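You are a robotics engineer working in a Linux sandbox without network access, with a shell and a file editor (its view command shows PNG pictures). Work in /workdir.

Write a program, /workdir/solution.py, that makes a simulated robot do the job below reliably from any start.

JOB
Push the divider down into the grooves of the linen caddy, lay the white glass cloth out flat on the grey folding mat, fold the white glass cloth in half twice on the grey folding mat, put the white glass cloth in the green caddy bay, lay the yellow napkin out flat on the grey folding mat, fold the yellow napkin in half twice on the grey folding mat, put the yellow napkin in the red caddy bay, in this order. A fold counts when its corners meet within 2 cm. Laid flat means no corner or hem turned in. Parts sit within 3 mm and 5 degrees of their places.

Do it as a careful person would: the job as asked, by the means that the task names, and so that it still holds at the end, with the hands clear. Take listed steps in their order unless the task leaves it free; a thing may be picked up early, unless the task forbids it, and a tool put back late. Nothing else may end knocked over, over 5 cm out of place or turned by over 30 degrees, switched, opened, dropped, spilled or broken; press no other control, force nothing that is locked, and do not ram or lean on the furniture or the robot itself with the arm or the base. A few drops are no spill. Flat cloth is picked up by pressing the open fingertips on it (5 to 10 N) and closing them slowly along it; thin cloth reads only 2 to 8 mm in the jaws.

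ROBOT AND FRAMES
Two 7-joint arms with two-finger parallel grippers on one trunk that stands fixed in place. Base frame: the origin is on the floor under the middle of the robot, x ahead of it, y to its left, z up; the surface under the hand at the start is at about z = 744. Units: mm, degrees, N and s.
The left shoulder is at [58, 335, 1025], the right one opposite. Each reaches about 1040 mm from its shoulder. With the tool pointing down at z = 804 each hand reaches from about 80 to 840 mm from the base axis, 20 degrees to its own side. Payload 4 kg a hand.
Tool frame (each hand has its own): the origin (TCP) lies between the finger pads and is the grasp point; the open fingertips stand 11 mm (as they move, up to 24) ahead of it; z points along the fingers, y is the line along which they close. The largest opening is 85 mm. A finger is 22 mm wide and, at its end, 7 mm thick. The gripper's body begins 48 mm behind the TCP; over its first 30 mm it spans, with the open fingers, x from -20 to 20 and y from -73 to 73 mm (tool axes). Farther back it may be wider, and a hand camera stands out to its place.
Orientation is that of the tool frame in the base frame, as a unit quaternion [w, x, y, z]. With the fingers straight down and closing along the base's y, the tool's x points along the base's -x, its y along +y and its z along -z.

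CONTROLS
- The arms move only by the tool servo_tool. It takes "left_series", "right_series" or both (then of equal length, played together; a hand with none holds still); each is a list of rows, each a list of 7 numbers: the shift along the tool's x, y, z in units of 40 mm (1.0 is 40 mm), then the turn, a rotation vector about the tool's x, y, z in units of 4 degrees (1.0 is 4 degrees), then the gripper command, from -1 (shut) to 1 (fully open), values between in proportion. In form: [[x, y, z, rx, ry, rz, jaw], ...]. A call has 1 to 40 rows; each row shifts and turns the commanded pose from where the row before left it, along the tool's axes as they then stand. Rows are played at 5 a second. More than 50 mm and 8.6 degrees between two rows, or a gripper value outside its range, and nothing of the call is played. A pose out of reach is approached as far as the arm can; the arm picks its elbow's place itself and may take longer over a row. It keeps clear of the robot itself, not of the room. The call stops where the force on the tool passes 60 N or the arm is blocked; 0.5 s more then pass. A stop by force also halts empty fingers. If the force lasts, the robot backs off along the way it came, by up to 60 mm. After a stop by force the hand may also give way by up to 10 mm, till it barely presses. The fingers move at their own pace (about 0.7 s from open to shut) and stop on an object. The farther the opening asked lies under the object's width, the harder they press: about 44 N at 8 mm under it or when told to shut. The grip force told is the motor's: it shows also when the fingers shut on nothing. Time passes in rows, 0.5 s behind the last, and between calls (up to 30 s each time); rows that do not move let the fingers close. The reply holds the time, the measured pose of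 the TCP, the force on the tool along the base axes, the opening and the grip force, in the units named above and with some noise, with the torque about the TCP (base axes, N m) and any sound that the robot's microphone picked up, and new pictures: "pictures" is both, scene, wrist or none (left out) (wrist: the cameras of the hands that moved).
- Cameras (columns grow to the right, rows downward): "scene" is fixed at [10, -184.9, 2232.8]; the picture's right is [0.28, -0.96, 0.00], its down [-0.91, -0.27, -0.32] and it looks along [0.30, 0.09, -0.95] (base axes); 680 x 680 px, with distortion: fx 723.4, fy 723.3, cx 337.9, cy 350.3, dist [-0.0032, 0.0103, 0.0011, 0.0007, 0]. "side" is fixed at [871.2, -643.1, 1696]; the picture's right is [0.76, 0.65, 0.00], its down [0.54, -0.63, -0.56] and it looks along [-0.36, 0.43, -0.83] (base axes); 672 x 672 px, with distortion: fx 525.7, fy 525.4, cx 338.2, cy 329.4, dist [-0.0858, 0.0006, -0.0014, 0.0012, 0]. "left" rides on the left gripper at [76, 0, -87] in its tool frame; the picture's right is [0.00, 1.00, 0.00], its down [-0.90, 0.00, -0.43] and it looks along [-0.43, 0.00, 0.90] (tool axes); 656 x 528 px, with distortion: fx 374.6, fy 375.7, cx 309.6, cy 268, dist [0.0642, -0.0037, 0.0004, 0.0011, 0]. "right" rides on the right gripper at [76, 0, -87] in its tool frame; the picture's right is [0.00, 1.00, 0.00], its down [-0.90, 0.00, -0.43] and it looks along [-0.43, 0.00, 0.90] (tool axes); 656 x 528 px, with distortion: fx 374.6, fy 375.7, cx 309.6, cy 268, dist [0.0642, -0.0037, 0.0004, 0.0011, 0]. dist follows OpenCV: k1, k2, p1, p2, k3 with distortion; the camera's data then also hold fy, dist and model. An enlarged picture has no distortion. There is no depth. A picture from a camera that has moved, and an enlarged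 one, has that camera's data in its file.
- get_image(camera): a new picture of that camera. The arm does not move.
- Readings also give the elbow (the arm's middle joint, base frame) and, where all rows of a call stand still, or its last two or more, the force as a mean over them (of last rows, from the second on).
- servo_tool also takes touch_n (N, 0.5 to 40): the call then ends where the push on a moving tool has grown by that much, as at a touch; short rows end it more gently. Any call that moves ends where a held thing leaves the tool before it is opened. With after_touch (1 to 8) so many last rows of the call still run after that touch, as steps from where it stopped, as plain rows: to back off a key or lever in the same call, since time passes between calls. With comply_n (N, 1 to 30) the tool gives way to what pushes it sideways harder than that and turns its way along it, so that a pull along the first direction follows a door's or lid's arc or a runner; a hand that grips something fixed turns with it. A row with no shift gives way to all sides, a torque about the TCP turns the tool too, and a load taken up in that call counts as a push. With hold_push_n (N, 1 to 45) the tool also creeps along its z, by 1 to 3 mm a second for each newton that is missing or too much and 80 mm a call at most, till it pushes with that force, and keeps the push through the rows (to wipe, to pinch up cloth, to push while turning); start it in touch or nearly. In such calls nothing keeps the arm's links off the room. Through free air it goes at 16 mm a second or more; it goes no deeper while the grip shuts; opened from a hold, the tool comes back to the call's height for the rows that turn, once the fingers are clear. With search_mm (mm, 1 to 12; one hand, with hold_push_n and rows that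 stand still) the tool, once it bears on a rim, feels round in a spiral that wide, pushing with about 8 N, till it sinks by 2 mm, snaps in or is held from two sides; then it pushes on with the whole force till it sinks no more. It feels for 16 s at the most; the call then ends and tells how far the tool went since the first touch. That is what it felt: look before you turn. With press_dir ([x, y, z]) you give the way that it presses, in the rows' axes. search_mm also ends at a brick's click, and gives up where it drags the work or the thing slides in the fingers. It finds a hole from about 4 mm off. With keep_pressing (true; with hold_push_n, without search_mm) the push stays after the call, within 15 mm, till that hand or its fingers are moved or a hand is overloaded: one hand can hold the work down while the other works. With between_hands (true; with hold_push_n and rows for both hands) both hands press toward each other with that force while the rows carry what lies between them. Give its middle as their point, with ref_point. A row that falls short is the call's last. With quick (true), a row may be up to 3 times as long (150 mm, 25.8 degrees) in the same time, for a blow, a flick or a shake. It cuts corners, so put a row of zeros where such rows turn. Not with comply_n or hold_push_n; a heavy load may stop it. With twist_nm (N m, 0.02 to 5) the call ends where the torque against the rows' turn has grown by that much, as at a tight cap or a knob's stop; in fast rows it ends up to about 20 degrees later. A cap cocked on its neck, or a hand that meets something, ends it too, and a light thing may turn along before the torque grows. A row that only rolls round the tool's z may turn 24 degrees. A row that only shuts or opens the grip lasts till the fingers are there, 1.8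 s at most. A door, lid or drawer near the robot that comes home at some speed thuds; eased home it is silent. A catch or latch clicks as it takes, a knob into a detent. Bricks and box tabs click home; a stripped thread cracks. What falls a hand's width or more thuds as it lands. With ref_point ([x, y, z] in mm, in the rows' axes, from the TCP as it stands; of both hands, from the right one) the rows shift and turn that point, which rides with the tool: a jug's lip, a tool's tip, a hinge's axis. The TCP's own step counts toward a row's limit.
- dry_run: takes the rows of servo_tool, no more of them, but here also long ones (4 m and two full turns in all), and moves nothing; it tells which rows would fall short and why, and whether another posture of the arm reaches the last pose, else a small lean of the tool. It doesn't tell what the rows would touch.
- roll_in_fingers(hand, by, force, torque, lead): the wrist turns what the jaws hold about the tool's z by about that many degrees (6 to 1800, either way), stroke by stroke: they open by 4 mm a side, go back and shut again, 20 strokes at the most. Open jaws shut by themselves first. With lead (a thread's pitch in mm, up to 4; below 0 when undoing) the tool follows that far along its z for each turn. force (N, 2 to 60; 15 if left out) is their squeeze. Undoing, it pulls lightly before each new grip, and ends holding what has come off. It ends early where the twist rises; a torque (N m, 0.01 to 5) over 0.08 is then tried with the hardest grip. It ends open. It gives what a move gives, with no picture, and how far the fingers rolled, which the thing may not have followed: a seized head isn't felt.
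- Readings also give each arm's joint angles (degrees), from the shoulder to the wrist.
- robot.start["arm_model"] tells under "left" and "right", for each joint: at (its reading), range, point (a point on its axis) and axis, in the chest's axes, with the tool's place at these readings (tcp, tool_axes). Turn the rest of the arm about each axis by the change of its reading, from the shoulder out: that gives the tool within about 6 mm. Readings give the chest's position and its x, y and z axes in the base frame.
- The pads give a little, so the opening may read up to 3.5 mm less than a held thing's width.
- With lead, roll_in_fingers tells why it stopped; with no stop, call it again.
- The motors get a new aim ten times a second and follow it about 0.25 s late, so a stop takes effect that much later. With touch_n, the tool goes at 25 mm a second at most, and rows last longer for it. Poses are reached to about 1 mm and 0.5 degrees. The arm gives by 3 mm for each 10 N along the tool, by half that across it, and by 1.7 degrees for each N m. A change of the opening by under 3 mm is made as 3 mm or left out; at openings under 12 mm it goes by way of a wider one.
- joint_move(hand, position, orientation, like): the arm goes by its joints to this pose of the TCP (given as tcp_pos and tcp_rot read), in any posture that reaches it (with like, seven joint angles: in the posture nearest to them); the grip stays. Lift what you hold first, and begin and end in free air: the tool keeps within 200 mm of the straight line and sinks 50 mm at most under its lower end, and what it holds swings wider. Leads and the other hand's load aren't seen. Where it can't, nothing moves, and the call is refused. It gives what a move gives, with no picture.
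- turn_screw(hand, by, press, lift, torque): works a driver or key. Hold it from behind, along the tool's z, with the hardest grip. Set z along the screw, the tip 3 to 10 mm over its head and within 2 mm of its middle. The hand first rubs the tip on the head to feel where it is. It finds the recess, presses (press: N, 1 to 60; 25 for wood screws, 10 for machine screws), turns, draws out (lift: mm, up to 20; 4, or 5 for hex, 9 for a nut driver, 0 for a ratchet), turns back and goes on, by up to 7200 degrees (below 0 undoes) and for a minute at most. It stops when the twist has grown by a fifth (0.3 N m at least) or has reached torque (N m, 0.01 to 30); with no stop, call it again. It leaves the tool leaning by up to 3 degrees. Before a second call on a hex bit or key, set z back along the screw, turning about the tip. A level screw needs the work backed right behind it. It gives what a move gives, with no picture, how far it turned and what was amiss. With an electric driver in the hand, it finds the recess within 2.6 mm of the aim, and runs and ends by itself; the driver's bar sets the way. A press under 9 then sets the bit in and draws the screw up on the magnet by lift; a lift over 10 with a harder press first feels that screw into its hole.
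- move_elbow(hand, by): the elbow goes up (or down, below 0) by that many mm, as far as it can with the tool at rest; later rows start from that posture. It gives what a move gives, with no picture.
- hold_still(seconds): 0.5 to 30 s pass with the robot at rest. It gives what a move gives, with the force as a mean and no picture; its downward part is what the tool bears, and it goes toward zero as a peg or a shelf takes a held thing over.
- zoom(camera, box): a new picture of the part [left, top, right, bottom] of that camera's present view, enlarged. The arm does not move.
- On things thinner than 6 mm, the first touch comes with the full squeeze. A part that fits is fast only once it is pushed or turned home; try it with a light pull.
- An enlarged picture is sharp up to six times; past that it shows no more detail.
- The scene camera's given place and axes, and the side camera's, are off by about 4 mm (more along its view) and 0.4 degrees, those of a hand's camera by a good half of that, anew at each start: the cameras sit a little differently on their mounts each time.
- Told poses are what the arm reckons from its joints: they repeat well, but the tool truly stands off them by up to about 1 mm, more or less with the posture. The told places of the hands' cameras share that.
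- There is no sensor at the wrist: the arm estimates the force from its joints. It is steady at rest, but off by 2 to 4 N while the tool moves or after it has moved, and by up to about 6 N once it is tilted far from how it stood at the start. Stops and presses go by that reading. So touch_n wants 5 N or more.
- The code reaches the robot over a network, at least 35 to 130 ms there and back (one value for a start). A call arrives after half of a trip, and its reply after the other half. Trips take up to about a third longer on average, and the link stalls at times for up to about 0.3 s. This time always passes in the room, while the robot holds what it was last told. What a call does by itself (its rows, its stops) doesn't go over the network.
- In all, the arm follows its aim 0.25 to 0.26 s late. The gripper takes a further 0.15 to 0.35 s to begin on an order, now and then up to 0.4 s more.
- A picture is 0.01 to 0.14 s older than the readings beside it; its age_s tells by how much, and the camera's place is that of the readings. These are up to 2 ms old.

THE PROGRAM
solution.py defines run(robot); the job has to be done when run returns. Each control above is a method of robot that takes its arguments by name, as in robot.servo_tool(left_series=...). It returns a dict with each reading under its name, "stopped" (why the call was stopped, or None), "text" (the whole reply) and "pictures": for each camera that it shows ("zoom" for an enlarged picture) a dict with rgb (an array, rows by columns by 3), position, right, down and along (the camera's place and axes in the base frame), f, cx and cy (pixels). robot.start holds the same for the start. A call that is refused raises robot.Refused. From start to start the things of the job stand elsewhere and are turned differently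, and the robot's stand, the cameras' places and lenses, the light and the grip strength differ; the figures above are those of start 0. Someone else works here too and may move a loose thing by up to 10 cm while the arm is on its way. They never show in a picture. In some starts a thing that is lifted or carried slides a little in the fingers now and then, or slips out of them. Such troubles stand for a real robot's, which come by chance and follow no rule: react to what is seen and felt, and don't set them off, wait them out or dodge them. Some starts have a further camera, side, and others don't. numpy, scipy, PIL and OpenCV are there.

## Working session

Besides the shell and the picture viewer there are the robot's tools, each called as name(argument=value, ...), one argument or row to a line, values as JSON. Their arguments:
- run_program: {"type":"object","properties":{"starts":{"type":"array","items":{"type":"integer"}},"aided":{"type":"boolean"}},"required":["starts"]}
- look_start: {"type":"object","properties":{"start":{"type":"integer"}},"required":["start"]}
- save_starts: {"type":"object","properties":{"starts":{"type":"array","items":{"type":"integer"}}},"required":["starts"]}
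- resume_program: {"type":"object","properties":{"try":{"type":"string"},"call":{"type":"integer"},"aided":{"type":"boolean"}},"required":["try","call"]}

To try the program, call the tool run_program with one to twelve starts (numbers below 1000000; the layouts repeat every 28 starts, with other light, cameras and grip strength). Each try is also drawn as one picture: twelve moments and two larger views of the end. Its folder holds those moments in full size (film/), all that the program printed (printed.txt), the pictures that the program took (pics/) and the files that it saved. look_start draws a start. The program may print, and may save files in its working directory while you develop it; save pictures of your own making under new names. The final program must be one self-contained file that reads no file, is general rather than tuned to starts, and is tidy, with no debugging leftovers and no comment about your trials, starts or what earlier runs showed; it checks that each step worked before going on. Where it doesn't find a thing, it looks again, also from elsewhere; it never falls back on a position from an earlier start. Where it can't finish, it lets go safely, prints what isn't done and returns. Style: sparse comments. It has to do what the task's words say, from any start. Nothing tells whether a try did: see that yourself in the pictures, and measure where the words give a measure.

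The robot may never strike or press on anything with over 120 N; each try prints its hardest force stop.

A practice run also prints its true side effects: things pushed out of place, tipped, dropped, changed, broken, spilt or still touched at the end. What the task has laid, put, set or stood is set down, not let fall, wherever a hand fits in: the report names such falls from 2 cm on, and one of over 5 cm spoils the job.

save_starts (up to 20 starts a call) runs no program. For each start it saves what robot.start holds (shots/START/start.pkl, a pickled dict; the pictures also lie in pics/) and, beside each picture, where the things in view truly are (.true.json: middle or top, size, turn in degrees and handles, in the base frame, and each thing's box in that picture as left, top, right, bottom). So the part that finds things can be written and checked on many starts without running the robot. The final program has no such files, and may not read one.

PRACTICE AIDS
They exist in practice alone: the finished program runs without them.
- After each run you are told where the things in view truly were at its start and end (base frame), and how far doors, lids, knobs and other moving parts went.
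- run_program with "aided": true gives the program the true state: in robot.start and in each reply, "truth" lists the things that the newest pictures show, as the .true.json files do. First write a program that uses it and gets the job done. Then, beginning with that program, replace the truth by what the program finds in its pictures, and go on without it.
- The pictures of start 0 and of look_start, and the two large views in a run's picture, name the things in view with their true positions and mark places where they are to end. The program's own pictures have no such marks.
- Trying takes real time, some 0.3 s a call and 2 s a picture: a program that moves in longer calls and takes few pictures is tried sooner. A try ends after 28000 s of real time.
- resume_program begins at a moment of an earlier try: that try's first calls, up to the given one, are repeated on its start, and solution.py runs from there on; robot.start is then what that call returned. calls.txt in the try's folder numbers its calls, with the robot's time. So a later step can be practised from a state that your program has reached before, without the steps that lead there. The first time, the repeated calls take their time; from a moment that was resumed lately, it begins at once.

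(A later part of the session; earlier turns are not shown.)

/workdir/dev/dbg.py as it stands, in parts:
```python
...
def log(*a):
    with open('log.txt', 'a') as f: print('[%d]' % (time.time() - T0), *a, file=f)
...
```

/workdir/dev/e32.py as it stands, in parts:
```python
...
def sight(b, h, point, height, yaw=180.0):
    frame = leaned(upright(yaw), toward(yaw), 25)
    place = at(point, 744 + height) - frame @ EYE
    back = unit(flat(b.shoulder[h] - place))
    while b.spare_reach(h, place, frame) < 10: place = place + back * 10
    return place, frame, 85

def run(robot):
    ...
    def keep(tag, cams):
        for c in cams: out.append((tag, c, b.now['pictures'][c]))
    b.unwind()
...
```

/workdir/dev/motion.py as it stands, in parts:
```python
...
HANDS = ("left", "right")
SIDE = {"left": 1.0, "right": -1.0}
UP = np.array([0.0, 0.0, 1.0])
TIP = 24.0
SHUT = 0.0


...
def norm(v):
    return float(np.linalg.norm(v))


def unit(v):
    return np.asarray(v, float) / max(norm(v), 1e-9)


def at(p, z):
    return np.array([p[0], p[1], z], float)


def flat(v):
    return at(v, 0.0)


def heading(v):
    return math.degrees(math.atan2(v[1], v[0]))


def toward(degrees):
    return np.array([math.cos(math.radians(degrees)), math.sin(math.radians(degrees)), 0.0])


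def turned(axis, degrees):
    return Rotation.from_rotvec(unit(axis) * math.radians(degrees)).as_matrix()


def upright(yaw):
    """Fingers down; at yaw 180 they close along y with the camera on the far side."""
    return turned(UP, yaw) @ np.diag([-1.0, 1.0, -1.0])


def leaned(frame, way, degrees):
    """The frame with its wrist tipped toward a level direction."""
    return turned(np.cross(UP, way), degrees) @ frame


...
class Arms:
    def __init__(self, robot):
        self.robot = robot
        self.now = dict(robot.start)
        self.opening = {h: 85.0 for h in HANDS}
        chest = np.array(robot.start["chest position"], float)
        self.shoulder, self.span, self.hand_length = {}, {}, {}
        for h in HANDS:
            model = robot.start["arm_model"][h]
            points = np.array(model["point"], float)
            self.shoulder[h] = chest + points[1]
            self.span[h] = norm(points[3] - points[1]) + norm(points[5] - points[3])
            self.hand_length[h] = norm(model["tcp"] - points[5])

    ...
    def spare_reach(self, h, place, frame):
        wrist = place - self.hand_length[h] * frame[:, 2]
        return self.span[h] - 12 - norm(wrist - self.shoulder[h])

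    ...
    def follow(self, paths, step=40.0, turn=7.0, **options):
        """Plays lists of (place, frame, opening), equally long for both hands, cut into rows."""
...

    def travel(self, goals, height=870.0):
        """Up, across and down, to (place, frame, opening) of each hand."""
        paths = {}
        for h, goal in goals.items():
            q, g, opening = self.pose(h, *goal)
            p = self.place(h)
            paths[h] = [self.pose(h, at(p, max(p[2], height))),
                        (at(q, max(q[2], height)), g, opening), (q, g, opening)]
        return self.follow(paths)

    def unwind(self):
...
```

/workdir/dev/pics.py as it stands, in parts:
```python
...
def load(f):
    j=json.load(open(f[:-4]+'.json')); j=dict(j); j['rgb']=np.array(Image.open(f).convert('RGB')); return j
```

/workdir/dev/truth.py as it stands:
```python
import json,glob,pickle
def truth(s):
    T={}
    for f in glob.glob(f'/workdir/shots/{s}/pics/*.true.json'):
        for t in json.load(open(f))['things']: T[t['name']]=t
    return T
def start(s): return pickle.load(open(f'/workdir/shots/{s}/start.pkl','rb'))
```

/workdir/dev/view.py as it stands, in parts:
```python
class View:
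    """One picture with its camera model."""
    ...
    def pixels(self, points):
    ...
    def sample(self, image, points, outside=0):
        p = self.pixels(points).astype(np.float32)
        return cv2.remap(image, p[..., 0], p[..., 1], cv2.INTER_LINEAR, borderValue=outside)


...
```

View /workdir/pics/m.png

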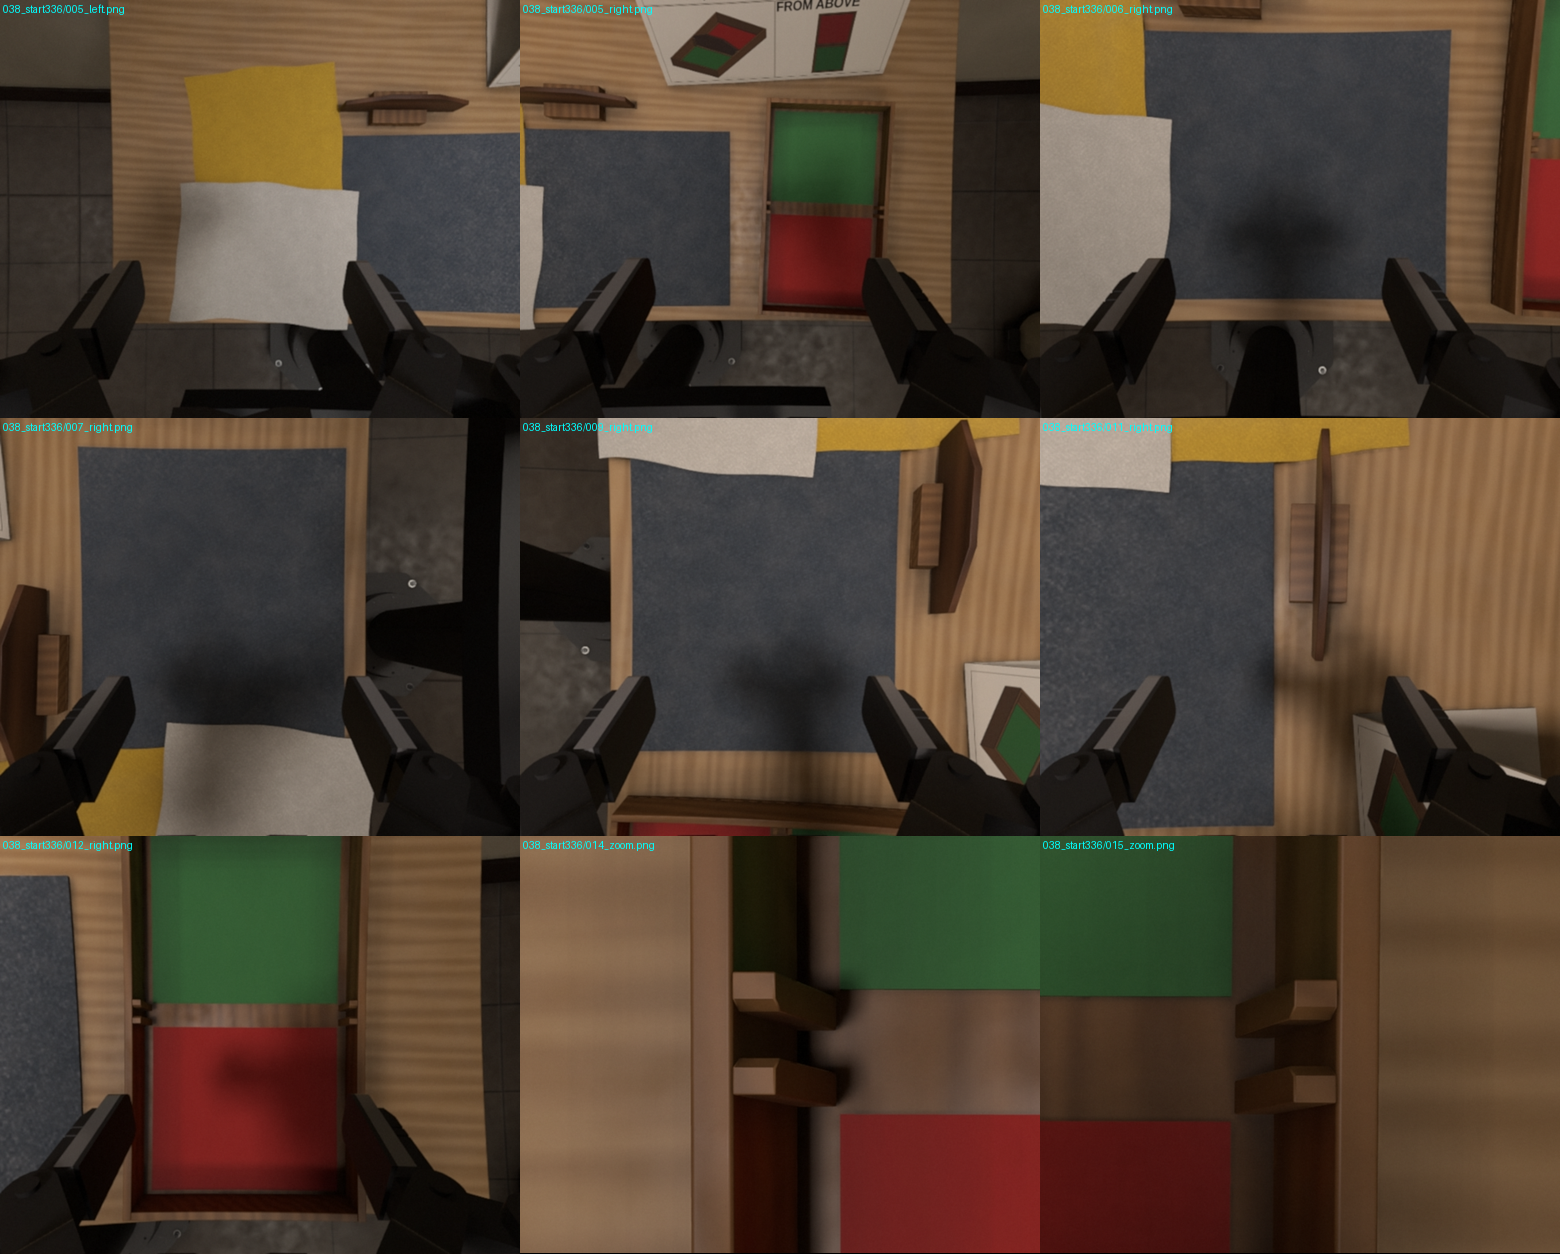

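```bash
cd /workdir; cat > dev/c1.py <<'E'
import sys,pickle,glob; sys.path.insert(0,'/workdir/dev')
exec(open('/workdir/dev/motion.py').read()); exec(open('/workdir/dev/view.py').read())
from truth import truth,start
def find(T,n): return [v for k,v in T.items() if n in k][0]
def samples(T):
    m=np.array(find(T,'mat')['top']); rng=np.random.default_rng(0); r=rng.uniform(-1,1,(400,2))
    W=np.array(find(T,'white')['own_corners']); Yc=np.array(find(T,'yellow')['own_corners'])
    P={'mat':m+np.c_[r[:,0]*150,r[:,1]*140-50,r[:,0]*0],'white':W.mean(0)+np.c_[r*90,r[:,0]*0],'yellow':Yc.mean(0)+np.c_[r[:,0]*30+70,r[:,1]*80,r[:,0]*0]}
    for n in('green','red'): P[n]=np.array(find(T,n)['top'])+np.c_[r*55,r[:,0]*0]
    P['wood']=np.r_[m+np.c_[r[:,0]*100+200,r[:,1]*20+640,r[:,0]*0], m+np.c_[r[:,0]*150,r[:,1]*8-228,r[:,0]*0]]
    D=find(T,'divider'); d=toward(D['yaw']); P['divider']=np.array(D['centre'])+d*r[:,:1]*60+UP*(r[:,1:]*10+8)
    return P
def free(v,P):
    q=(P-v.eye)@v.axes.T; x,y=q[:,0]/q[:,2],q[:,1]/q[:,2]; p=v.pixels(P)
    return (p[:,0]>2)&(p[:,0]<653)&(p[:,1]>2)&(p[:,1]<525)&~((y>.11)&(abs(x)>.29))&(y<.55)
rows=[]
for f in sorted(glob.glob('/workdir/runs/03[89]_*/data.pkl')):
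    out,T=pickle.load(open(f,'rb')); P=samples(T)
    for tag,cam,pic in out:
        if tag not in('survey','mat270','caddy'): continue
        v=View(pic); L=np.log(cv2.GaussianBlur(v.rgb.astype(np.float32),(0,0),1)+2); s=''
        for n,p in P.items():
            ok=free(v,p)
            if ok.sum()<60: s+=' '*22; continue
            l=v.sample(L,p[ok][None])[0]; c=np.median(np.c_[l[:,0]-l[:,1],l[:,2]-l[:,1],l[:,1]],0)
            s+=' %s %5.2f %5.2f %4.2f'%((n[:4].ljust(4),)+tuple(c))
        print(f[-12:-9],tag[:4],cam[0],s)
E
python3 dev/c1.py
```

```text
336 surv l  mat  -0.03  0.07 4.28 whit  0.05 -0.06 4.97 yell  0.26 -1.04 4.76                                             wood  0.25 -0.33 4.23 divi  0.39 -0.34 3.60
336 surv r  mat  -0.01  0.05 4.10                                             gree -0.53 -0.57 4.41 red   1.33 -0.12 3.20 wood  0.23 -0.24 4.72 divi  0.46 -0.49 3.55
336 mat2 r  mat  -0.01  0.05 4.15                                                                                         wood  0.28 -0.36 4.43 divi  0.51 -0.52 3.48
336 cadd r                                                                    gree -0.53 -0.55 4.53 red   1.30 -0.11 3.36 wood  0.26 -0.31 4.67                      
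337 surv l  mat   0.01 -0.02 4.41 whit  0.09 -0.14 5.09 yell  0.27 -1.14 4.86                                             wood  0.29 -0.40 4.51 divi  0.53 -0.62 3.50
337 surv r  mat   0.00 -0.02 4.20                                             gree -0.51 -0.63 4.69 red   1.24 -0.17 3.83 wood  0.28 -0.38 4.49 divi  0.47 -0.58 3.65
337 mat2 r  mat   0.00 -0.03 4.18                                                                                         wood  0.29 -0.43 4.48 divi  0.54 -0.65 3.51
337 cadd r  mat   0.00 -0.02 4.31                                             gree -0.50 -0.64 4.60 red   1.23 -0.16 3.88 wood  0.26 -0.37 4.83                      
339 surv l  mat  -0.04  0.06 4.29 whit  0.05 -0.07 4.96 yell  0.25 -1.03 4.76                                             wood  0.25 -0.32 4.34 divi  0.43 -0.43 3.53
339 surv r  mat  -0.06  0.07 4.34                                             gree -0.56 -0.52 4.73 red   1.24 -0.07 3.35 wood  0.18 -0.19 4.82 divi  0.43 -0.43 3.65
339 mat2 r  mat  -0.06  0.07 4.29                                                                                         wood  0.24 -0.34 4.24 divi  0.47 -0.49 3.52
339 cadd r                                                                    gree -0.56 -0.51 4.80 red   1.19 -0.06 3.71 wood  0.21 -0.26 4.89                      
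342 surv l  mat  -0.01 -0.02 4.26 whit  0.07 -0.16 5.02 yell  0.29 -1.17 4.74                                             wood  0.28 -0.41 4.37 divi  0.31 -0.28 3.93
342 surv r  mat  -0.00 -0.03 4.01                                             gree -0.51 -0.70 4.21 red   1.28 -0.20 3.53 wood  0.24 -0.32 4.44 divi  0.54 -0.68 3.41
342 mat2 r  mat   0.01 -0.04 4.11                                                                                         wood  0.30 -0.44 3.92 divi  0.55 -0.68 3.48
342 cadd r                                                                    gree -0.52 -0.64 4.44 red   1.31 -0.21 3.39                                            
344 surv l                        whit  0.09 -0.14 4.97 yell  0.29 -1.12 4.82                                             wood  0.29 -0.38 4.46 divi  0.32 -0.27 3.95
344 surv r  mat   0.00 -0.02 4.03                       yell  0.29 -1.05 4.78                       red   1.27 -0.17 3.68 wood  0.27 -0.36 4.38 divi  0.46 -0.54 3.54
344 mat2 r  mat   0.00 -0.03 4.15                                                                                         wood  0.30 -0.45 4.26 divi  0.54 -0.65 3.38
344 cadd r  mat   0.00 -0.02 4.21                                             gree -0.51 -0.65 4.39 red   1.26 -0.17 3.72 wood  0.27 -0.37 4.73                      
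354 surv l  mat  -0.05  0.03 4.19 whit  0.06 -0.14 4.71 yell  0.24 -1.09 4.64                                             wood  0.25 -0.40 4.31 divi  0.44 -0.52 3.45
354 surv r  mat  -0.03 -0.01 4.11                                             gree -0.55 -0.61 4.52 red   1.25 -0.17 3.50 wood  0.21 -0.28 4.54 divi  0.49 -0.60 3.37
354 mat2 r  mat  -0.03 -0.01 4.18                                                                                         wood  0.26 -0.39 4.24 divi  0.50 -0.63 3.48
354 cadd r                                                                    gree -0.55 -0.62 4.51 red   1.28 -0.18 3.32                                            
```

```bash
cd /workdir; grep -rh "Refused" runs/*/printed.txt runs/*/log.txt 2>/dev/null | cut -c1-400 | sort | uniq -c | head; python3 - <<'E'
import sys; sys.path.insert(0,'dev')
from truth import truth
import numpy as np
for s in range(28):
    T=truth(s); g=lambda n:[v for k,v in T.items() if n in k]
    M=np.array(g('mat')[0]['top']); D=g('divider')[0]; K=g('linen')[0]; L=g('leaflet')
    print(s,M[:2].astype(int),'div',(np.array(D['centre'])-M)[:2].astype(int),D['yaw'],'caddy',(np.array(K['centre'])-M)[:2].astype(int),K['yaw'],'leaf',[((np.array(l['centre'])-M)[:2].astype(int).tolist(),l['size'],l['yaw']) for l in L])
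E
```

```text
      5 Refused: row 1 steps farther than a row can; nothing moved
0 [535 -45] div [223  78] -91.0 caddy [  20 -398] 88.0 leaf []
1 [ 535 -195] div [247  58] -112.0 caddy [  30 -388] -84.0 leaf []
2 [ 485 -145] div [249  16] -87.0 caddy [  45 -385] -96.0 leaf []
3 [585 -95] div [232  59] -87.0 caddy [  35 -373] 78.0 leaf []
4 [585 -95] div [252  66] -100.0 caddy [  59 -357] -87.0 leaf []
5 [585 -95] div [246  29] -92.0 caddy [  47 -397] -97.0 leaf []
6 [485 -95] div [261  36] -74.0 caddy [  33 -437] -173.0 leaf [([305, -314], [420.0, 193.0, 265.0], -87.0)]
7 [535 -45] div [220 -30] -82.0 caddy [  46 -398] -95.0 leaf []
8 [ 435 -195] div [227  40] -79.0 caddy [  49 -384] -92.0 leaf [([379, -284], [420.0, 193.0, 265.0], -90.0)]
9 [485   5] div [221 -39] -92.0 caddy [  31 -383] -87.0 leaf [([372, -294], [420.0, 193.0, 265.0], -92.0)]
10 [485 -95] div [226  15] -93.0 caddy [  39 -370] -83.0 leaf []
11 [485 -95] div [230  76] -75.0 caddy [  43 -391] -80.0 leaf []
12 [535 -45] div [206   0] -90.0 caddy [  57 -373] -91.0 leaf []
13 [435 -95] div [223 -17] -103.0 caddy [  44 -389] -80.0 leaf [([379, -275], [420.0, 193.0, 265.0], -90.0)]
14 [ 585 -145] div [211  63] -90.0 caddy [  16 -373] -89.0 leaf []
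15 [485 -45] div [231  -4] -82.0 caddy [  54 -385] -94.0 leaf [([379, -275], [420.0, 193.0, 265.0], -90.0)]
16 [485   5] div [209 -85] -91.0 caddy [  39 -386] -95.0 leaf [([379, -271], [420.0, 193.0, 265.0], -90.0)]
17 [585 -95] div [220 -23] -93.0 caddy [  43 -391] -94.0 leaf []
18 [585   5] div [232  78] -85.0 caddy [  39 -439] -173.0 leaf []
19 [535 -45] div [222  55] -94.0 caddy [  38 -394] -93.0 leaf []
20 [ 535 -145] div [229 -40] -90.0 caddy [  44 -371] -94.0 leaf []
21 [535 -45] div [230  82] -94.0 caddy [  60 -366] -89.0 leaf []
22 [485 -95] div [248  74] -79.0 caddy [  29 -460] -108.0 leaf [([377, -265], [420.0, 193.0, 265.0], -89.0)]
23 [485 -95] div [229  41] -95.0 caddy [  71 -428] -177.0 leaf [([359, -318], [420.0, 193.0, 265.0], -86.0)]
24 [ 485 -145] div [229  44] -97.0 caddy [  38 -393] -86.0 leaf [([372, -298], [420.0, 193.0, 265.0], -92.0)]
25 [535 -45] div [215  89] -95.0 caddy [  37 -402] 77.0 leaf []
26 [535 -45] div [217  80] -90.0 caddy [  40 -414] -99.0 leaf []
27 [ 435 -195] div [212 -43] -97.0 caddy [  58 -368] -89.0 leaf [([379, -275], [420.0, 193.0, 265.0], -90.0)]
```

```bash
cd /workdir; mkdir -p src; cat > src/sight.py <<'E'


class View:
    """One wrist picture with its camera model and its colours relative to the mat's grey."""

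    def __init__(self, picture, mount, grey):
        axes = np.array([picture["right"], picture["down"], picture["along"]], float)
        self.picture = picture
        self.eye = np.array(picture["position"], float) + mount[:3] @ axes
        self.axes = Rotation.from_rotvec(mount[3:], degrees=True).as_matrix() @ axes
        self.f = np.array([picture["f"], picture.get("fy", picture["f"])], float)
        self.centre = np.array([picture["cx"], picture["cy"]], float)
        self.dist = np.array(picture.get("dist", [0] * 5), float)
        self.grey = grey

    def slopes(self, points):
        q = (np.asarray(points, float) - self.eye) @ self.axes.T
        return np.clip(q[..., :2] / np.maximum(q[..., 2:], 1e-3), -1.5, 1.5)

    def pixels(self, points):
        x, y = np.moveaxis(self.slopes(points), -1, 0)
        k1, k2, p1, p2, k3 = self.dist
        r = x * x + y * y
        gain = 1 + r * (k1 + r * (k2 + r * k3))
        u = x * gain + 2 * p1 * x * y + p2 * (r + 2 * x * x)
        v = y * gain + 2 * p2 * x * y + p1 * (r + 2 * y * y)
        return np.stack([u, v], -1) * self.f + self.centre

    def shows(self, points):
        x, y = np.moveaxis(self.slopes(points), -1, 0)
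        p = self.pixels(points)
        size = np.array(np.shape(self.picture["rgb"])[1::-1])
        fingers = (y > 0.11) & (abs(x) > 0.28) | (y > 0.58)
        return np.all((p > 1) & (p < size - 2), -1) & ~fingers

    def colours(self, points):
        rgb = cv2.GaussianBlur(np.asarray(self.picture["rgb"], np.float32), (0, 0), 0.7)
        p = self.pixels(points).astype(np.float32)
        return (cv2.remap(rgb, p[..., 0], p[..., 1], cv2.INTER_LINEAR) + 2) / self.grey


class Patch:
    """What one or more views show at an array of points, sorted into materials."""

    def __init__(self, views, points):
        self.points = points
        self.rgb = np.ones(points.shape)
        self.seen = np.zeros(points.shape[:2], bool)
        for view in views:
            fresh = view.shows(points) & ~self.seen
            self.rgb[fresh] = view.colours(points)[fresh]
            self.seen |= fresh
        self.logs = np.log(self.rgb)
        r, g, b = np.moveaxis(self.logs, -1, 0)
        red, blue, self.warmth = r - g, b - g, r - b
        self.pallor = self.warmth + 0.12 * g
        kinds = {
            "mat": (self.pallor < 0.15) & (g > -1.2),
            "white": (self.pallor >= 0.15) & (self.warmth < 0.37) & (red > -0.15) & (g > -0.3),
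            "yellow": (blue < -0.72) & (red > 0) & (red < 0.45) & (g > -0.5),
            "green": red < -0.25,
            "red": (red > 0.8) & (blue > -0.45),
            "wood": (self.warmth > 0.37) & (blue > -0.7) & (red > 0) & (red < 0.5),
            "divider": (self.warmth > 0.72) & (red > 0.33) & (red < 0.8) & (g < -0.25),
        }
        self.mask = {kind: mask & self.seen for kind, mask in kinds.items()}

    def blob(self, kind, among=True):
        mask = ndimage.binary_opening(self.mask[kind] & among, np.ones((3, 3)))
        labels, count = ndimage.label(mask)
        if not count:
            return mask
        return ndimage.binary_fill_holes(labels == 1 + np.argmax(np.bincount(labels.ravel())[1:]))


def grid(middle, half, z, step, way=X):
    """Points on a level; rows advance along way, columns to its left."""
    s, t = (np.arange(-h, h + step / 2, step) for h in half)
    return at(middle, z) + s[:, None, None] * way + t[None, :, None] * left_of(way)


def edge_points(view, middle, out, half, inner, outer, weights, reach=9.0):
    """Points where material inner gives way to outer, near a line that faces out."""
    step = 0.25
    along = np.arange(-half, half + 1, 2.0)
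    across = np.arange(-reach - 4, reach + 4, step)
    patch = Patch([view], middle + along[:, None, None] * left_of(out) + across[None, :, None] * out)
    slope = ndimage.gaussian_filter(patch.rgb @ weights, (1.5, 3), order=(0, 1))
    found = []
    for i in range(2, len(along) - 2, 3):
        j = 16 + int(np.argmax(slope[i, 16:-16]))
        if patch.mask[inner][i, j - 12] and patch.mask[outer][i, j + 12]:
            found.append(patch.points[i, j])
    return np.array(found).reshape(-1, 3)


def robust(residuals, start):
    return optimize.least_squares(residuals, start, loss="soft_l1", f_scale=0.4).x


class Eyes:
    def __init__(self, arms):
        self.arms = arms
        self.mount = {h: np.zeros(6) for h in HANDS}
        self.grey = {h: np.ones(3) for h in HANDS}

    def view(self, h, picture=None):
        return View(picture or self.arms.now["pictures"][h], self.mount[h], self.grey[h])

    def vantage(self, h, point, height, yaw=180.0):
        """A pose whose camera looks straight down on the point, or as near as the arm gets."""
        frame = leaned(upright(yaw), toward(yaw), 25)
        place = at(point, MAT_TOP + height) - frame @ CAMERA
        back = unit(flat(self.arms.shoulder[h] - place))
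        while self.arms.spare_reach(h, place, frame) < 10 and norm(flat(place - self.arms.shoulder[h])) > 200:
            place = place + back * 10
        return place, frame, OPEN

    def look(self, h, point, height, yaw=180.0):
        self.arms.travel({h: self.vantage(h, point, height, yaw)}, pictures="wrist")
        return self.view(h)

    def survey(self, middle=(560.0, 0.0)):
        self.arms.travel({h: self.vantage(h, at(middle, 0) + SIDE[h] * 330 * Y, 600) for h in HANDS},
                         pictures="wrist")
        return [self.view(h) for h in HANDS]

    def balance(self):
        """Takes the bluest part of the table's middle, the mat, as each camera's grey."""
        for h in HANDS:
            self.grey[h] = np.ones(3)
            patch = Patch([self.view(h)], grid((580, -80), (190, 280), MAT_TOP, 4))
            warmth = ndimage.uniform_filter(patch.warmth, 5)[patch.seen]
            self.grey[h] = np.median(patch.rgb[patch.seen][warmth < np.percentile(warmth, 20)], 0)
        return [self.view(h) for h in HANDS]

    def find_mat(self, views):
        patch = Patch(views[::-1], grid((560, -60), (380, 560), MAT_TOP, 4))
        score = ndimage.uniform_filter(patch.mask["mat"] * 1.0 - patch.mask["wood"], MAT_SIZE // 4, mode="constant")
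        best = np.unravel_index(np.argmax(score), score.shape)
        return patch.points[best] if score[best] > 0.5 else None

    def calibrate(self, mat, pictures):
        """Fits the right camera's mount and the mat's place to the mat's edges in several pictures."""
        sides = [(sign * axis, MAT_SIZE[i] / 2, MAT_SIZE[1 - i] / 2) for i, axis in enumerate((X, Y)) for sign in (1, -1)]
        marks = []
        for picture in pictures:
            view = self.view("right", picture)
            for out, distance, half in sides:
                points = edge_points(view, mat + out * distance, out, half - 12, "mat", "wood", (1, 0, -1), 14)
                marks.append((picture, np.c_[view.slopes(points), np.ones(len(points))], out, distance))
        if sum(len(mark[1]) for mark in marks) < 120:
            return None

        def residuals(p):
            parts = [p[3:6] / 2.5, p[6:] / 0.25]
            for picture, slopes, out, distance in marks:
                view = View(picture, p[3:], None)
                rays = slopes @ view.axes
                points = view.eye + rays * (MAT_TOP - view.eye[2]) / rays[:, 2:]
                parts.append((points - at(p, 0)) @ turned(UP, p[2]) @ out - distance)
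            return np.concatenate(parts)

        fit = robust(residuals, np.r_[mat[:2], np.zeros(7)])
        self.mount["right"] = fit[3:]
        return at(fit, MAT_TOP)


class Caddy:
    """Its middle, the line of its grooves and the way from its middle to the green bay."""

    def __init__(self, middle, to_green):
        self.middle = at(middle, CADDY_FLOOR)
        self.to_green = unit(flat(to_green))
        self.line = left_of(self.to_green)

    def bay(self, colour):
        return self.middle + self.to_green * BAY_OFFSET * (1 if colour == "green" else -1)

    @classmethod
    def spot(cls, views, around):
        patch = Patch(views, grid(around, (330, 330), CADDY_FLOOR, 3))
        green, red = (patch.points[patch.blob(colour)] for colour in ("green", "red"))
        if min(len(green), len(red)) * 9 < 15000:
            return None
        both = np.r_[green, red][:, :2].astype(np.float32)
        middle, _, angle = cv2.minAreaRect(both)
        ways = [toward(angle + 90 * k) for k in range(4)]
        return cls(middle, max(ways, key=lambda way: way @ (green.mean(0) - red.mean(0))))

    def refined(self, view):
        """Fits the pose to the borders of the two coloured floors."""
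        fit = self
        for reach in (12.0, 3.0):
            marks = []
            for colour, sign, weights in (("green", 1, (1, -1, 0)), ("red", -1, (-0.3, 1, 0))):
                inward = -sign * fit.to_green
                sides = [(fit.middle - inward * FLOOR_GAP, inward, 90, -FLOOR_GAP)]
                sides += [(fit.bay(colour) + s * fit.line * FLOOR_HALF, s * fit.line, 65, FLOOR_HALF) for s in (1, -1)]
                for middle, out, half, distance in sides:
                    marks.append((edge_points(view, middle, out, half, colour, "any", weights, reach), out, distance))
            if min(len(marks[i][0]) + len(marks[i + 3][0]) for i in range(3)) < 8:
                return None
            x, y, turn = robust(lambda p: np.concatenate(
                [(points - at(p, 0)) @ turned(UP, p[2]) @ out - distance for points, out, distance in marks]),
                np.r_[fit.middle[:2], 0])
            fit = Caddy((x, y), turned(UP, turn) @ fit.to_green)
        return fit


def spot_divider(views, around):
    """Rough middle and direction of the standing divider, from views that show its face."""
    for view in views:
        patch = Patch([view], grid(around, (140, 300), 786, 2))
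        points = patch.points[patch.blob("divider")]
        if len(points) > 100:
            way = unit(at(np.linalg.svd(flat_rows(points - points.mean(0)), full_matrices=False)[2][0], 0))
            spread = (points - points.mean(0)) @ way
            if 170 < np.ptp(spread) < 270:
                return points.mean(0) + way * (spread.min() + spread.max()) / 2, way * np.sign(way[1])
    return None


def trace_divider(view, middle, way):
    """Middle and direction of the divider from above, where it shows as a dark stripe."""
    along = np.arange(-150.0, 151.0)
    height = np.interp(abs(along), DIVIDER_SHOULDERS, DIVIDER_HEIGHTS)

    def contrast(middle, way, half):
        points = grid(middle, (150, half), 0, 1.0, way) + UP * height[:, None, None]
        logs = Patch([view], points).logs
        band = ndimage.uniform_filter1d(logs, 7, axis=1)
        sides = [np.linalg.norm(np.maximum(np.roll(band, s, 1) - band, 0), axis=-1) for s in (9, -9)]
        return np.minimum(*sides).clip(0, 0.5)[:, 12:-12]

    for turns, half in ((np.arange(-10, 10.1, 1.0), 45), (np.arange(-1, 1.1, 0.2), 18)):
        scores = np.array([contrast(middle, turned(UP, t) @ way, half)[55:-55].mean(0) for t in turns])
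        i, j = np.unravel_index(np.argmax(scores), scores.shape)
        way = turned(UP, turns[i]) @ way
        middle = middle + left_of(way) * (j - half + 12)
        stripe = contrast(middle, way, 13).max(1).clip(0, 0.3)
        middle = middle + way * along[np.argmax(ndimage.uniform_filter1d(stripe, DIVIDER_LENGTH + 1, mode="constant"))]
    return (middle, way) if scores.max() > 0.15 else None
E
python3 - <<'E'
s=open('/workdir/dev/motion.py').read()
s=s.replace('''UP = np.array([0.0, 0.0, 1.0])
TIP = 24.0
SHUT = 0.0
''','''X, Y, UP = np.eye(3)
TIP = 24.0
SHUT, OPEN = 0.0, 85.0
CAMERA = np.array([76.0, 0.0, -87.0])

TABLE, MAT_TOP, CADDY_FLOOR, CADDY_RIM = 740.0, 744.0, 747.0, 782.0
MAT_SIZE = np.array([350, 430])
BAY_OFFSET, FLOOR_GAP, FLOOR_HALF = 100.0, 13.0, 104.0
DIVIDER_LENGTH, DIVIDER_FOOT, DIVIDER_TOP = 218, 746.0, 816.0
DIVIDER_SHOULDERS, DIVIDER_HEIGHTS = (45.0, 109.0), (816.0, 788.0)
''').replace('''def heading(v):''','''def flat_rows(points):
    return points[:, :2]


def left_of(v):
    return np.cross(UP, v)


def heading(v):''').replace("def travel(self, goals, height=870.0):","def travel(self, goals, height=870.0, **options):").replace("return self.follow(paths)\n","return self.follow(paths, **options)\n")
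open('/workdir/src/motion.py','w').write(s)
s=open('/workdir/src/sight.py').read()
s=s.replace('''            "divider": (''','''            "any": True,
            "divider": (''')
open('/workdir/src/sight.py','w').write(s)
E
cat > dev/t1.py <<'E'
import sys,pickle,glob,time
exec(open('/workdir/src/motion.py').read()); exec(open('/workdir/src/sight.py').read())
np.set_printoptions(precision=1,suppress=True,linewidth=200)
def find(T,n): return [v for k,v in T.items() if n in k][0]
class A: now={'pictures':{}}
for f in sorted(glob.glob('/workdir/runs/038_*/data.pkl')):
    out,T=pickle.load(open(f,'rb')); P={(t,c):p for t,c,p in out}; t0=time.time()
    e=Eyes(A); A.now['pictures']={h:P['survey',h] for h in HANDS}
    views=e.balance(); m0=e.find_mat(views); M=np.array(find(T,'mat')['top'])
    pics=[P['mat%d'%y,'right'] for y in (180,90,270)]
    m=e.calibrate(m0,pics); print(f[-12:-9],'mat',m0-M,m-M,'mount',e.mount['right'][:3],np.round(e.mount['right'][3:]*10,1))
    K=find(T,'linen'); c0=Caddy.spot([e.view('right',P['survey','right'])],m+np.array([40,-400,0])); v=e.view('right',P['caddy','right']); c=c0.refined(v)
    an=lambda a,b:round((a-b+90)%180-90,2)
    print('   caddy',(c0.middle-K['centre'])[:2],an(heading(c0.line),K['yaw']),(c.middle-K['centre'])[:2],an(heading(c.line),K['yaw']),(c.bay('green')-find(T,'green')['top']))
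    for col,sg,w in (("green", 1, (1, -1, 0)), ("red", -1, (-0.3, 1, 0))):
        p=edge_points(v,c.middle+sg*c.to_green*13,-sg*c.to_green,90,col,'any',w,5); q=[edge_points(v,c.bay(col)+s*c.line*104,s*c.line,65,col,'any',w,5) for s in(1,-1)]
        print('     ',col,len(p),np.median((p-c.middle)@c.to_green).round(2),[(len(x),float(np.median((x-c.middle)@c.line).round(2))) for x in q if len(x)])
    D=find(T,'divider'); d=spot_divider([e.view('right',p) for p in pics[::-1]],m+X*240)
    if d is None: print('   no divider'); continue
    r=trace_divider(e.view('right',P['divider','right']),*d)
    print('   divider',(d[0]-D['centre'])[:2],an(heading(d[1]),D['yaw']),r and ((r[0]-D['centre'])[:2],an(heading(r[1]),D['yaw'])),round(time.time()-t0,1))
E
python3 dev/t1.py
```

```text
336 mat [5. 1. 0.] [ 0.8 -0.9  0. ] mount [ 2.3  0.4 -0.7] [ 2.6 -0.6 -9.2]
   caddy [-1.2 -1.9] -1.42 [-1. -2.] -1.27 [-1.2 -3.7  0. ]
      green 29 13.25 [(21, 101.25), (21, -101.25)]
      red 29 -13.0 [(6, 101.0), (6, -101.0)]
   divider [-3.4 -7.4] -2.52 (array([-5.4,  5.8]), -3.32) 0.8
337 mat [ 5. -1.  0.] [-1.5  0.4  0. ] mount [-0.7  3.5  2.1] [1.1 1.6 0.1]Traceback (most recent call last):
  File "/workdir/dev/t1.py", line 12, in <module>
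    K=find(T,'linen'); c0=Caddy.spot([e.view('right',P['survey','right'])],m+np.array([40,-400,0])); v=e.view('right',P['caddy','right']); c=c0.refined(v)
                                                                                                                                             ^^^^^^^^^^
AttributeError: 'NoneType' object has no attribute 'refined'
```

```bash
cd /workdir; ls; ls dev src; wc -l src/* dev/*.py | tail -60; cat src/motion.py
```

```text
__pycache__
dev
pics
runs
shots
solution.py
src
start0
dev:
b17.py
b21.py
b26.py
b27.py
b29.py
b31.py
base0.py
c1.py
dbg.py
e1.py
e10.py
e11.py
e12.py
e13.py
e14.py
e15.py
e16.py
e17.py
e18.py
e19.py
e2.py
e20.py
e21.py
e22.py
e23.py
e24.py
e25.py
e26.py
e27.py
e28.py
e29.py
e3.py
e30.py
e31.py
e32.py
e4.py
e5.py
e6.py
e7.py
e8.py
e9.py
k1.py
lg.sh
mont.py
motion.py
pics.py
pm.py
queue.txt
reach.py
shape.py
t1.py
truth.py
view.py

src:
motion.py
sight.py
   196 src/motion.py
   244 src/sight.py
   155 dev/b17.py
    61 dev/b21.py
    19 dev/b26.py
    64 dev/b27.py
    36 dev/b29.py
    40 dev/b31.py
    82 dev/base0.py
    27 dev/c1.py
    41 dev/dbg.py
    18 dev/e1.py
   171 dev/e10.py
   172 dev/e11.py
   182 dev/e12.py
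   194 dev/e13.py
   245 dev/e14.py
   265 dev/e15.py
   257 dev/e16.py
    37 dev/e17.py
    69 dev/e18.py
    73 dev/e19.py
    35 dev/e2.py
    90 dev/e20.py
    26 dev/e21.py
    50 dev/e22.py
    39 dev/e23.py
    39 dev/e24.py
    78 dev/e25.py
    38 dev/e26.py
    21 dev/e27.py
    44 dev/e28.py
    22 dev/e29.py
    35 dev/e3.py
    21 dev/e30.py
    24 dev/e31.py
    31 dev/e32.py
    35 dev/e4.py
   126 dev/e5.py
    94 dev/e6.py
   114 dev/e7.py
   121 dev/e8.py
    22 dev/e9.py
    21 dev/k1.py
    14 dev/mont.py
   181 dev/motion.py
     4 dev/pics.py
    10 dev/pm.py
    15 dev/reach.py
    26 dev/shape.py
    21 dev/t1.py
     7 dev/truth.py
    42 dev/view.py
  4094 total
import math

import cv2
import numpy as np
from scipy import ndimage, optimize
from scipy.spatial.transform import Rotation

HANDS = ("left", "right")
SIDE = {"left": 1.0, "right": -1.0}
X, Y, UP = np.eye(3)
TIP = 24.0
SHUT, OPEN = 0.0, 85.0
CAMERA = np.array([76.0, 0.0, -87.0])

TABLE, MAT_TOP, CADDY_FLOOR, CADDY_RIM = 740.0, 744.0, 747.0, 782.0
MAT_SIZE = np.array([350, 430])
BAY_OFFSET, FLOOR_GAP, FLOOR_HALF = 100.0, 13.0, 104.0
DIVIDER_LENGTH, DIVIDER_FOOT, DIVIDER_TOP = 218, 746.0, 816.0
DIVIDER_SHOULDERS, DIVIDER_HEIGHTS = (45.0, 109.0), (816.0, 788.0)


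class Trouble(Exception):
    pass


def norm(v):
    return float(np.linalg.norm(v))


def unit(v):
    return np.asarray(v, float) / max(norm(v), 1e-9)


def at(p, z):
    return np.array([p[0], p[1], z], float)


def flat(v):
    return at(v, 0.0)


def flat_rows(points):
    return points[:, :2]


def left_of(v):
    return np.cross(UP, v)


def heading(v):
    return math.degrees(math.atan2(v[1], v[0]))


def toward(degrees):
    return np.array([math.cos(math.radians(degrees)), math.sin(math.radians(degrees)), 0.0])


def turned(axis, degrees):
    return Rotation.from_rotvec(unit(axis) * math.radians(degrees)).as_matrix()


def upright(yaw):
    """Fingers down; at yaw 180 they close along y with the camera on the far side."""
    return turned(UP, yaw) @ np.diag([-1.0, 1.0, -1.0])


def leaned(frame, way, degrees):
    """The frame with its wrist tipped toward a level direction."""
    return turned(np.cross(UP, way), degrees) @ frame


def split(frame, h):
    """Lean (a rotation vector) and yaw, in the span that this arm's last joint covers."""
    back = -frame[:, 2]
    lean = unit(np.cross(UP, back)) * math.acos(np.clip(back[2], -1, 1))
    level = Rotation.from_rotvec(-lean).as_matrix() @ frame
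    seam = SIDE[h] * 40
    return lean, (heading(-level[:, 0]) - seam) % 360 + seam


def blend(a, b, t, h):
    (lean_a, yaw_a), (lean_b, yaw_b) = split(a, h), split(b, h)
    lean = Rotation.from_rotvec(lean_a + (lean_b - lean_a) * t).as_matrix()
    return lean @ upright(yaw_a + (yaw_b - yaw_a) * t)


def angle_between(a, b):
    return math.degrees(Rotation.from_matrix(a.T @ b).magnitude())


def closing_along(way, near_yaw=180.0):
    return upright((heading(way) - 90 - near_yaw + 90) % 180 - 90 + near_yaw)


class Arms:
    def __init__(self, robot):
        self.robot = robot
        self.now = dict(robot.start)
        self.opening = {h: 85.0 for h in HANDS}
        chest = np.array(robot.start["chest position"], float)
        self.shoulder, self.span, self.hand_length = {}, {}, {}
        for h in HANDS:
            model = robot.start["arm_model"][h]
            points = np.array(model["point"], float)
            self.shoulder[h] = chest + points[1]
            self.span[h] = norm(points[3] - points[1]) + norm(points[5] - points[3])
            self.hand_length[h] = norm(model["tcp"] - points[5])

    def call(self, control, **arguments):
        reply = getattr(self.robot, control)(**arguments)
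        self.now.update(reply)
        return reply

    def place(self, h):
        return np.array(self.now[h + "_tcp_pos"], float)

    def frame(self, h):
        w, x, y, z = self.now[h + "_tcp_rot"]
        return Rotation.from_quat([x, y, z, w]).as_matrix()

    def tip(self, h):
        return self.place(h) + TIP * self.frame(h)[:, 2]

    def width(self, h):
        return self.now[h + "_width"]

    def force(self, h):
        return np.array(self.now[h + "_ft_force"], float)

    def spare_reach(self, h, place, frame):
        wrist = place - self.hand_length[h] * frame[:, 2]
        return self.span[h] - 12 - norm(wrist - self.shoulder[h])

    def rows(self, h, poses):
        p, f = self.place(h), self.frame(h)
        rows = []
        for q, g, opening in poses:
            turn = Rotation.from_matrix(f.T @ g).as_rotvec(degrees=True)
            rows.append([*map(float, f.T @ (q - p) / 40), *map(float, turn / 4), opening / 42.5 - 1])
            p, f = q, g
        return rows

    def follow(self, paths, step=40.0, turn=7.0, **options):
        """Plays lists of (place, frame, opening), equally long for both hands, cut into rows."""
        last = {h: (self.place(h), self.frame(h)) for h in paths}
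        poses = {h: [] for h in paths}
        for i in range(len(next(iter(paths.values())))):
            count = 1
            for h, path in paths.items():
                (p, f), (q, g, _) = last[h], path[i]
                swing = sum(angle_between(blend(f, g, t, h), blend(f, g, t + 0.5, h)) for t in (0, 0.5))
                count = max(count, math.ceil(norm(q - p) / step), math.ceil(swing / turn))
            for h, path in paths.items():
                (p, f), (q, g, opening) = last[h], path[i]
                poses[h] += [(p + (q - p) * k / count, blend(f, g, k / count, h), opening)
                             for k in range(1, count + 1)]
                last[h] = q, g
        total = len(next(iter(poses.values())))
        for i in range(0, total, 40):
            series = {h + "_series": self.rows(h, poses[h][i:i + 40]) for h in poses}
            reply = self.call("servo_tool", **series, **options)
            for h in poses:
                self.opening[h] = poses[h][i:i + 40][-1][2]
            if reply["stopped"]:
                break
        return reply

    def pose(self, h, place=None, frame=None, opening=None):
        return (self.place(h) if place is None else np.asarray(place, float),
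                self.frame(h) if frame is None else frame,
                self.opening[h] if opening is None else float(opening))

    def move(self, goals, **options):
        return self.follow({h: [self.pose(h, *goal)] for h, goal in goals.items()}, **options)

    def shift(self, hands, by, **options):
        return self.move({h: (self.place(h) + by,) for h in hands}, **options)

    def grip(self, hands, opening):
        return self.move({h: (None, None, opening) for h in hands})

    def travel(self, goals, height=870.0, **options):
        """Up, across and down, to (place, frame, opening) of each hand."""
        paths = {}
        for h, goal in goals.items():
            q, g, opening = self.pose(h, *goal)
            p = self.place(h)
            paths[h] = [self.pose(h, at(p, max(p[2], height))),
                        (at(q, max(q[2], height)), g, opening), (q, g, opening)]
        return self.follow(paths, **options)

    def unwind(self):
        for h in HANDS:
            x, y, z, w = Rotation.from_matrix(upright(180)).as_quat()
            self.call("joint_move", hand=h, position=[430.0, SIDE[h] * 330, 1020.0],
                      orientation=[float(v) for v in (w, x, y, z)], like=[-25, 15, -30, 95, 8, 72, -10])
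```

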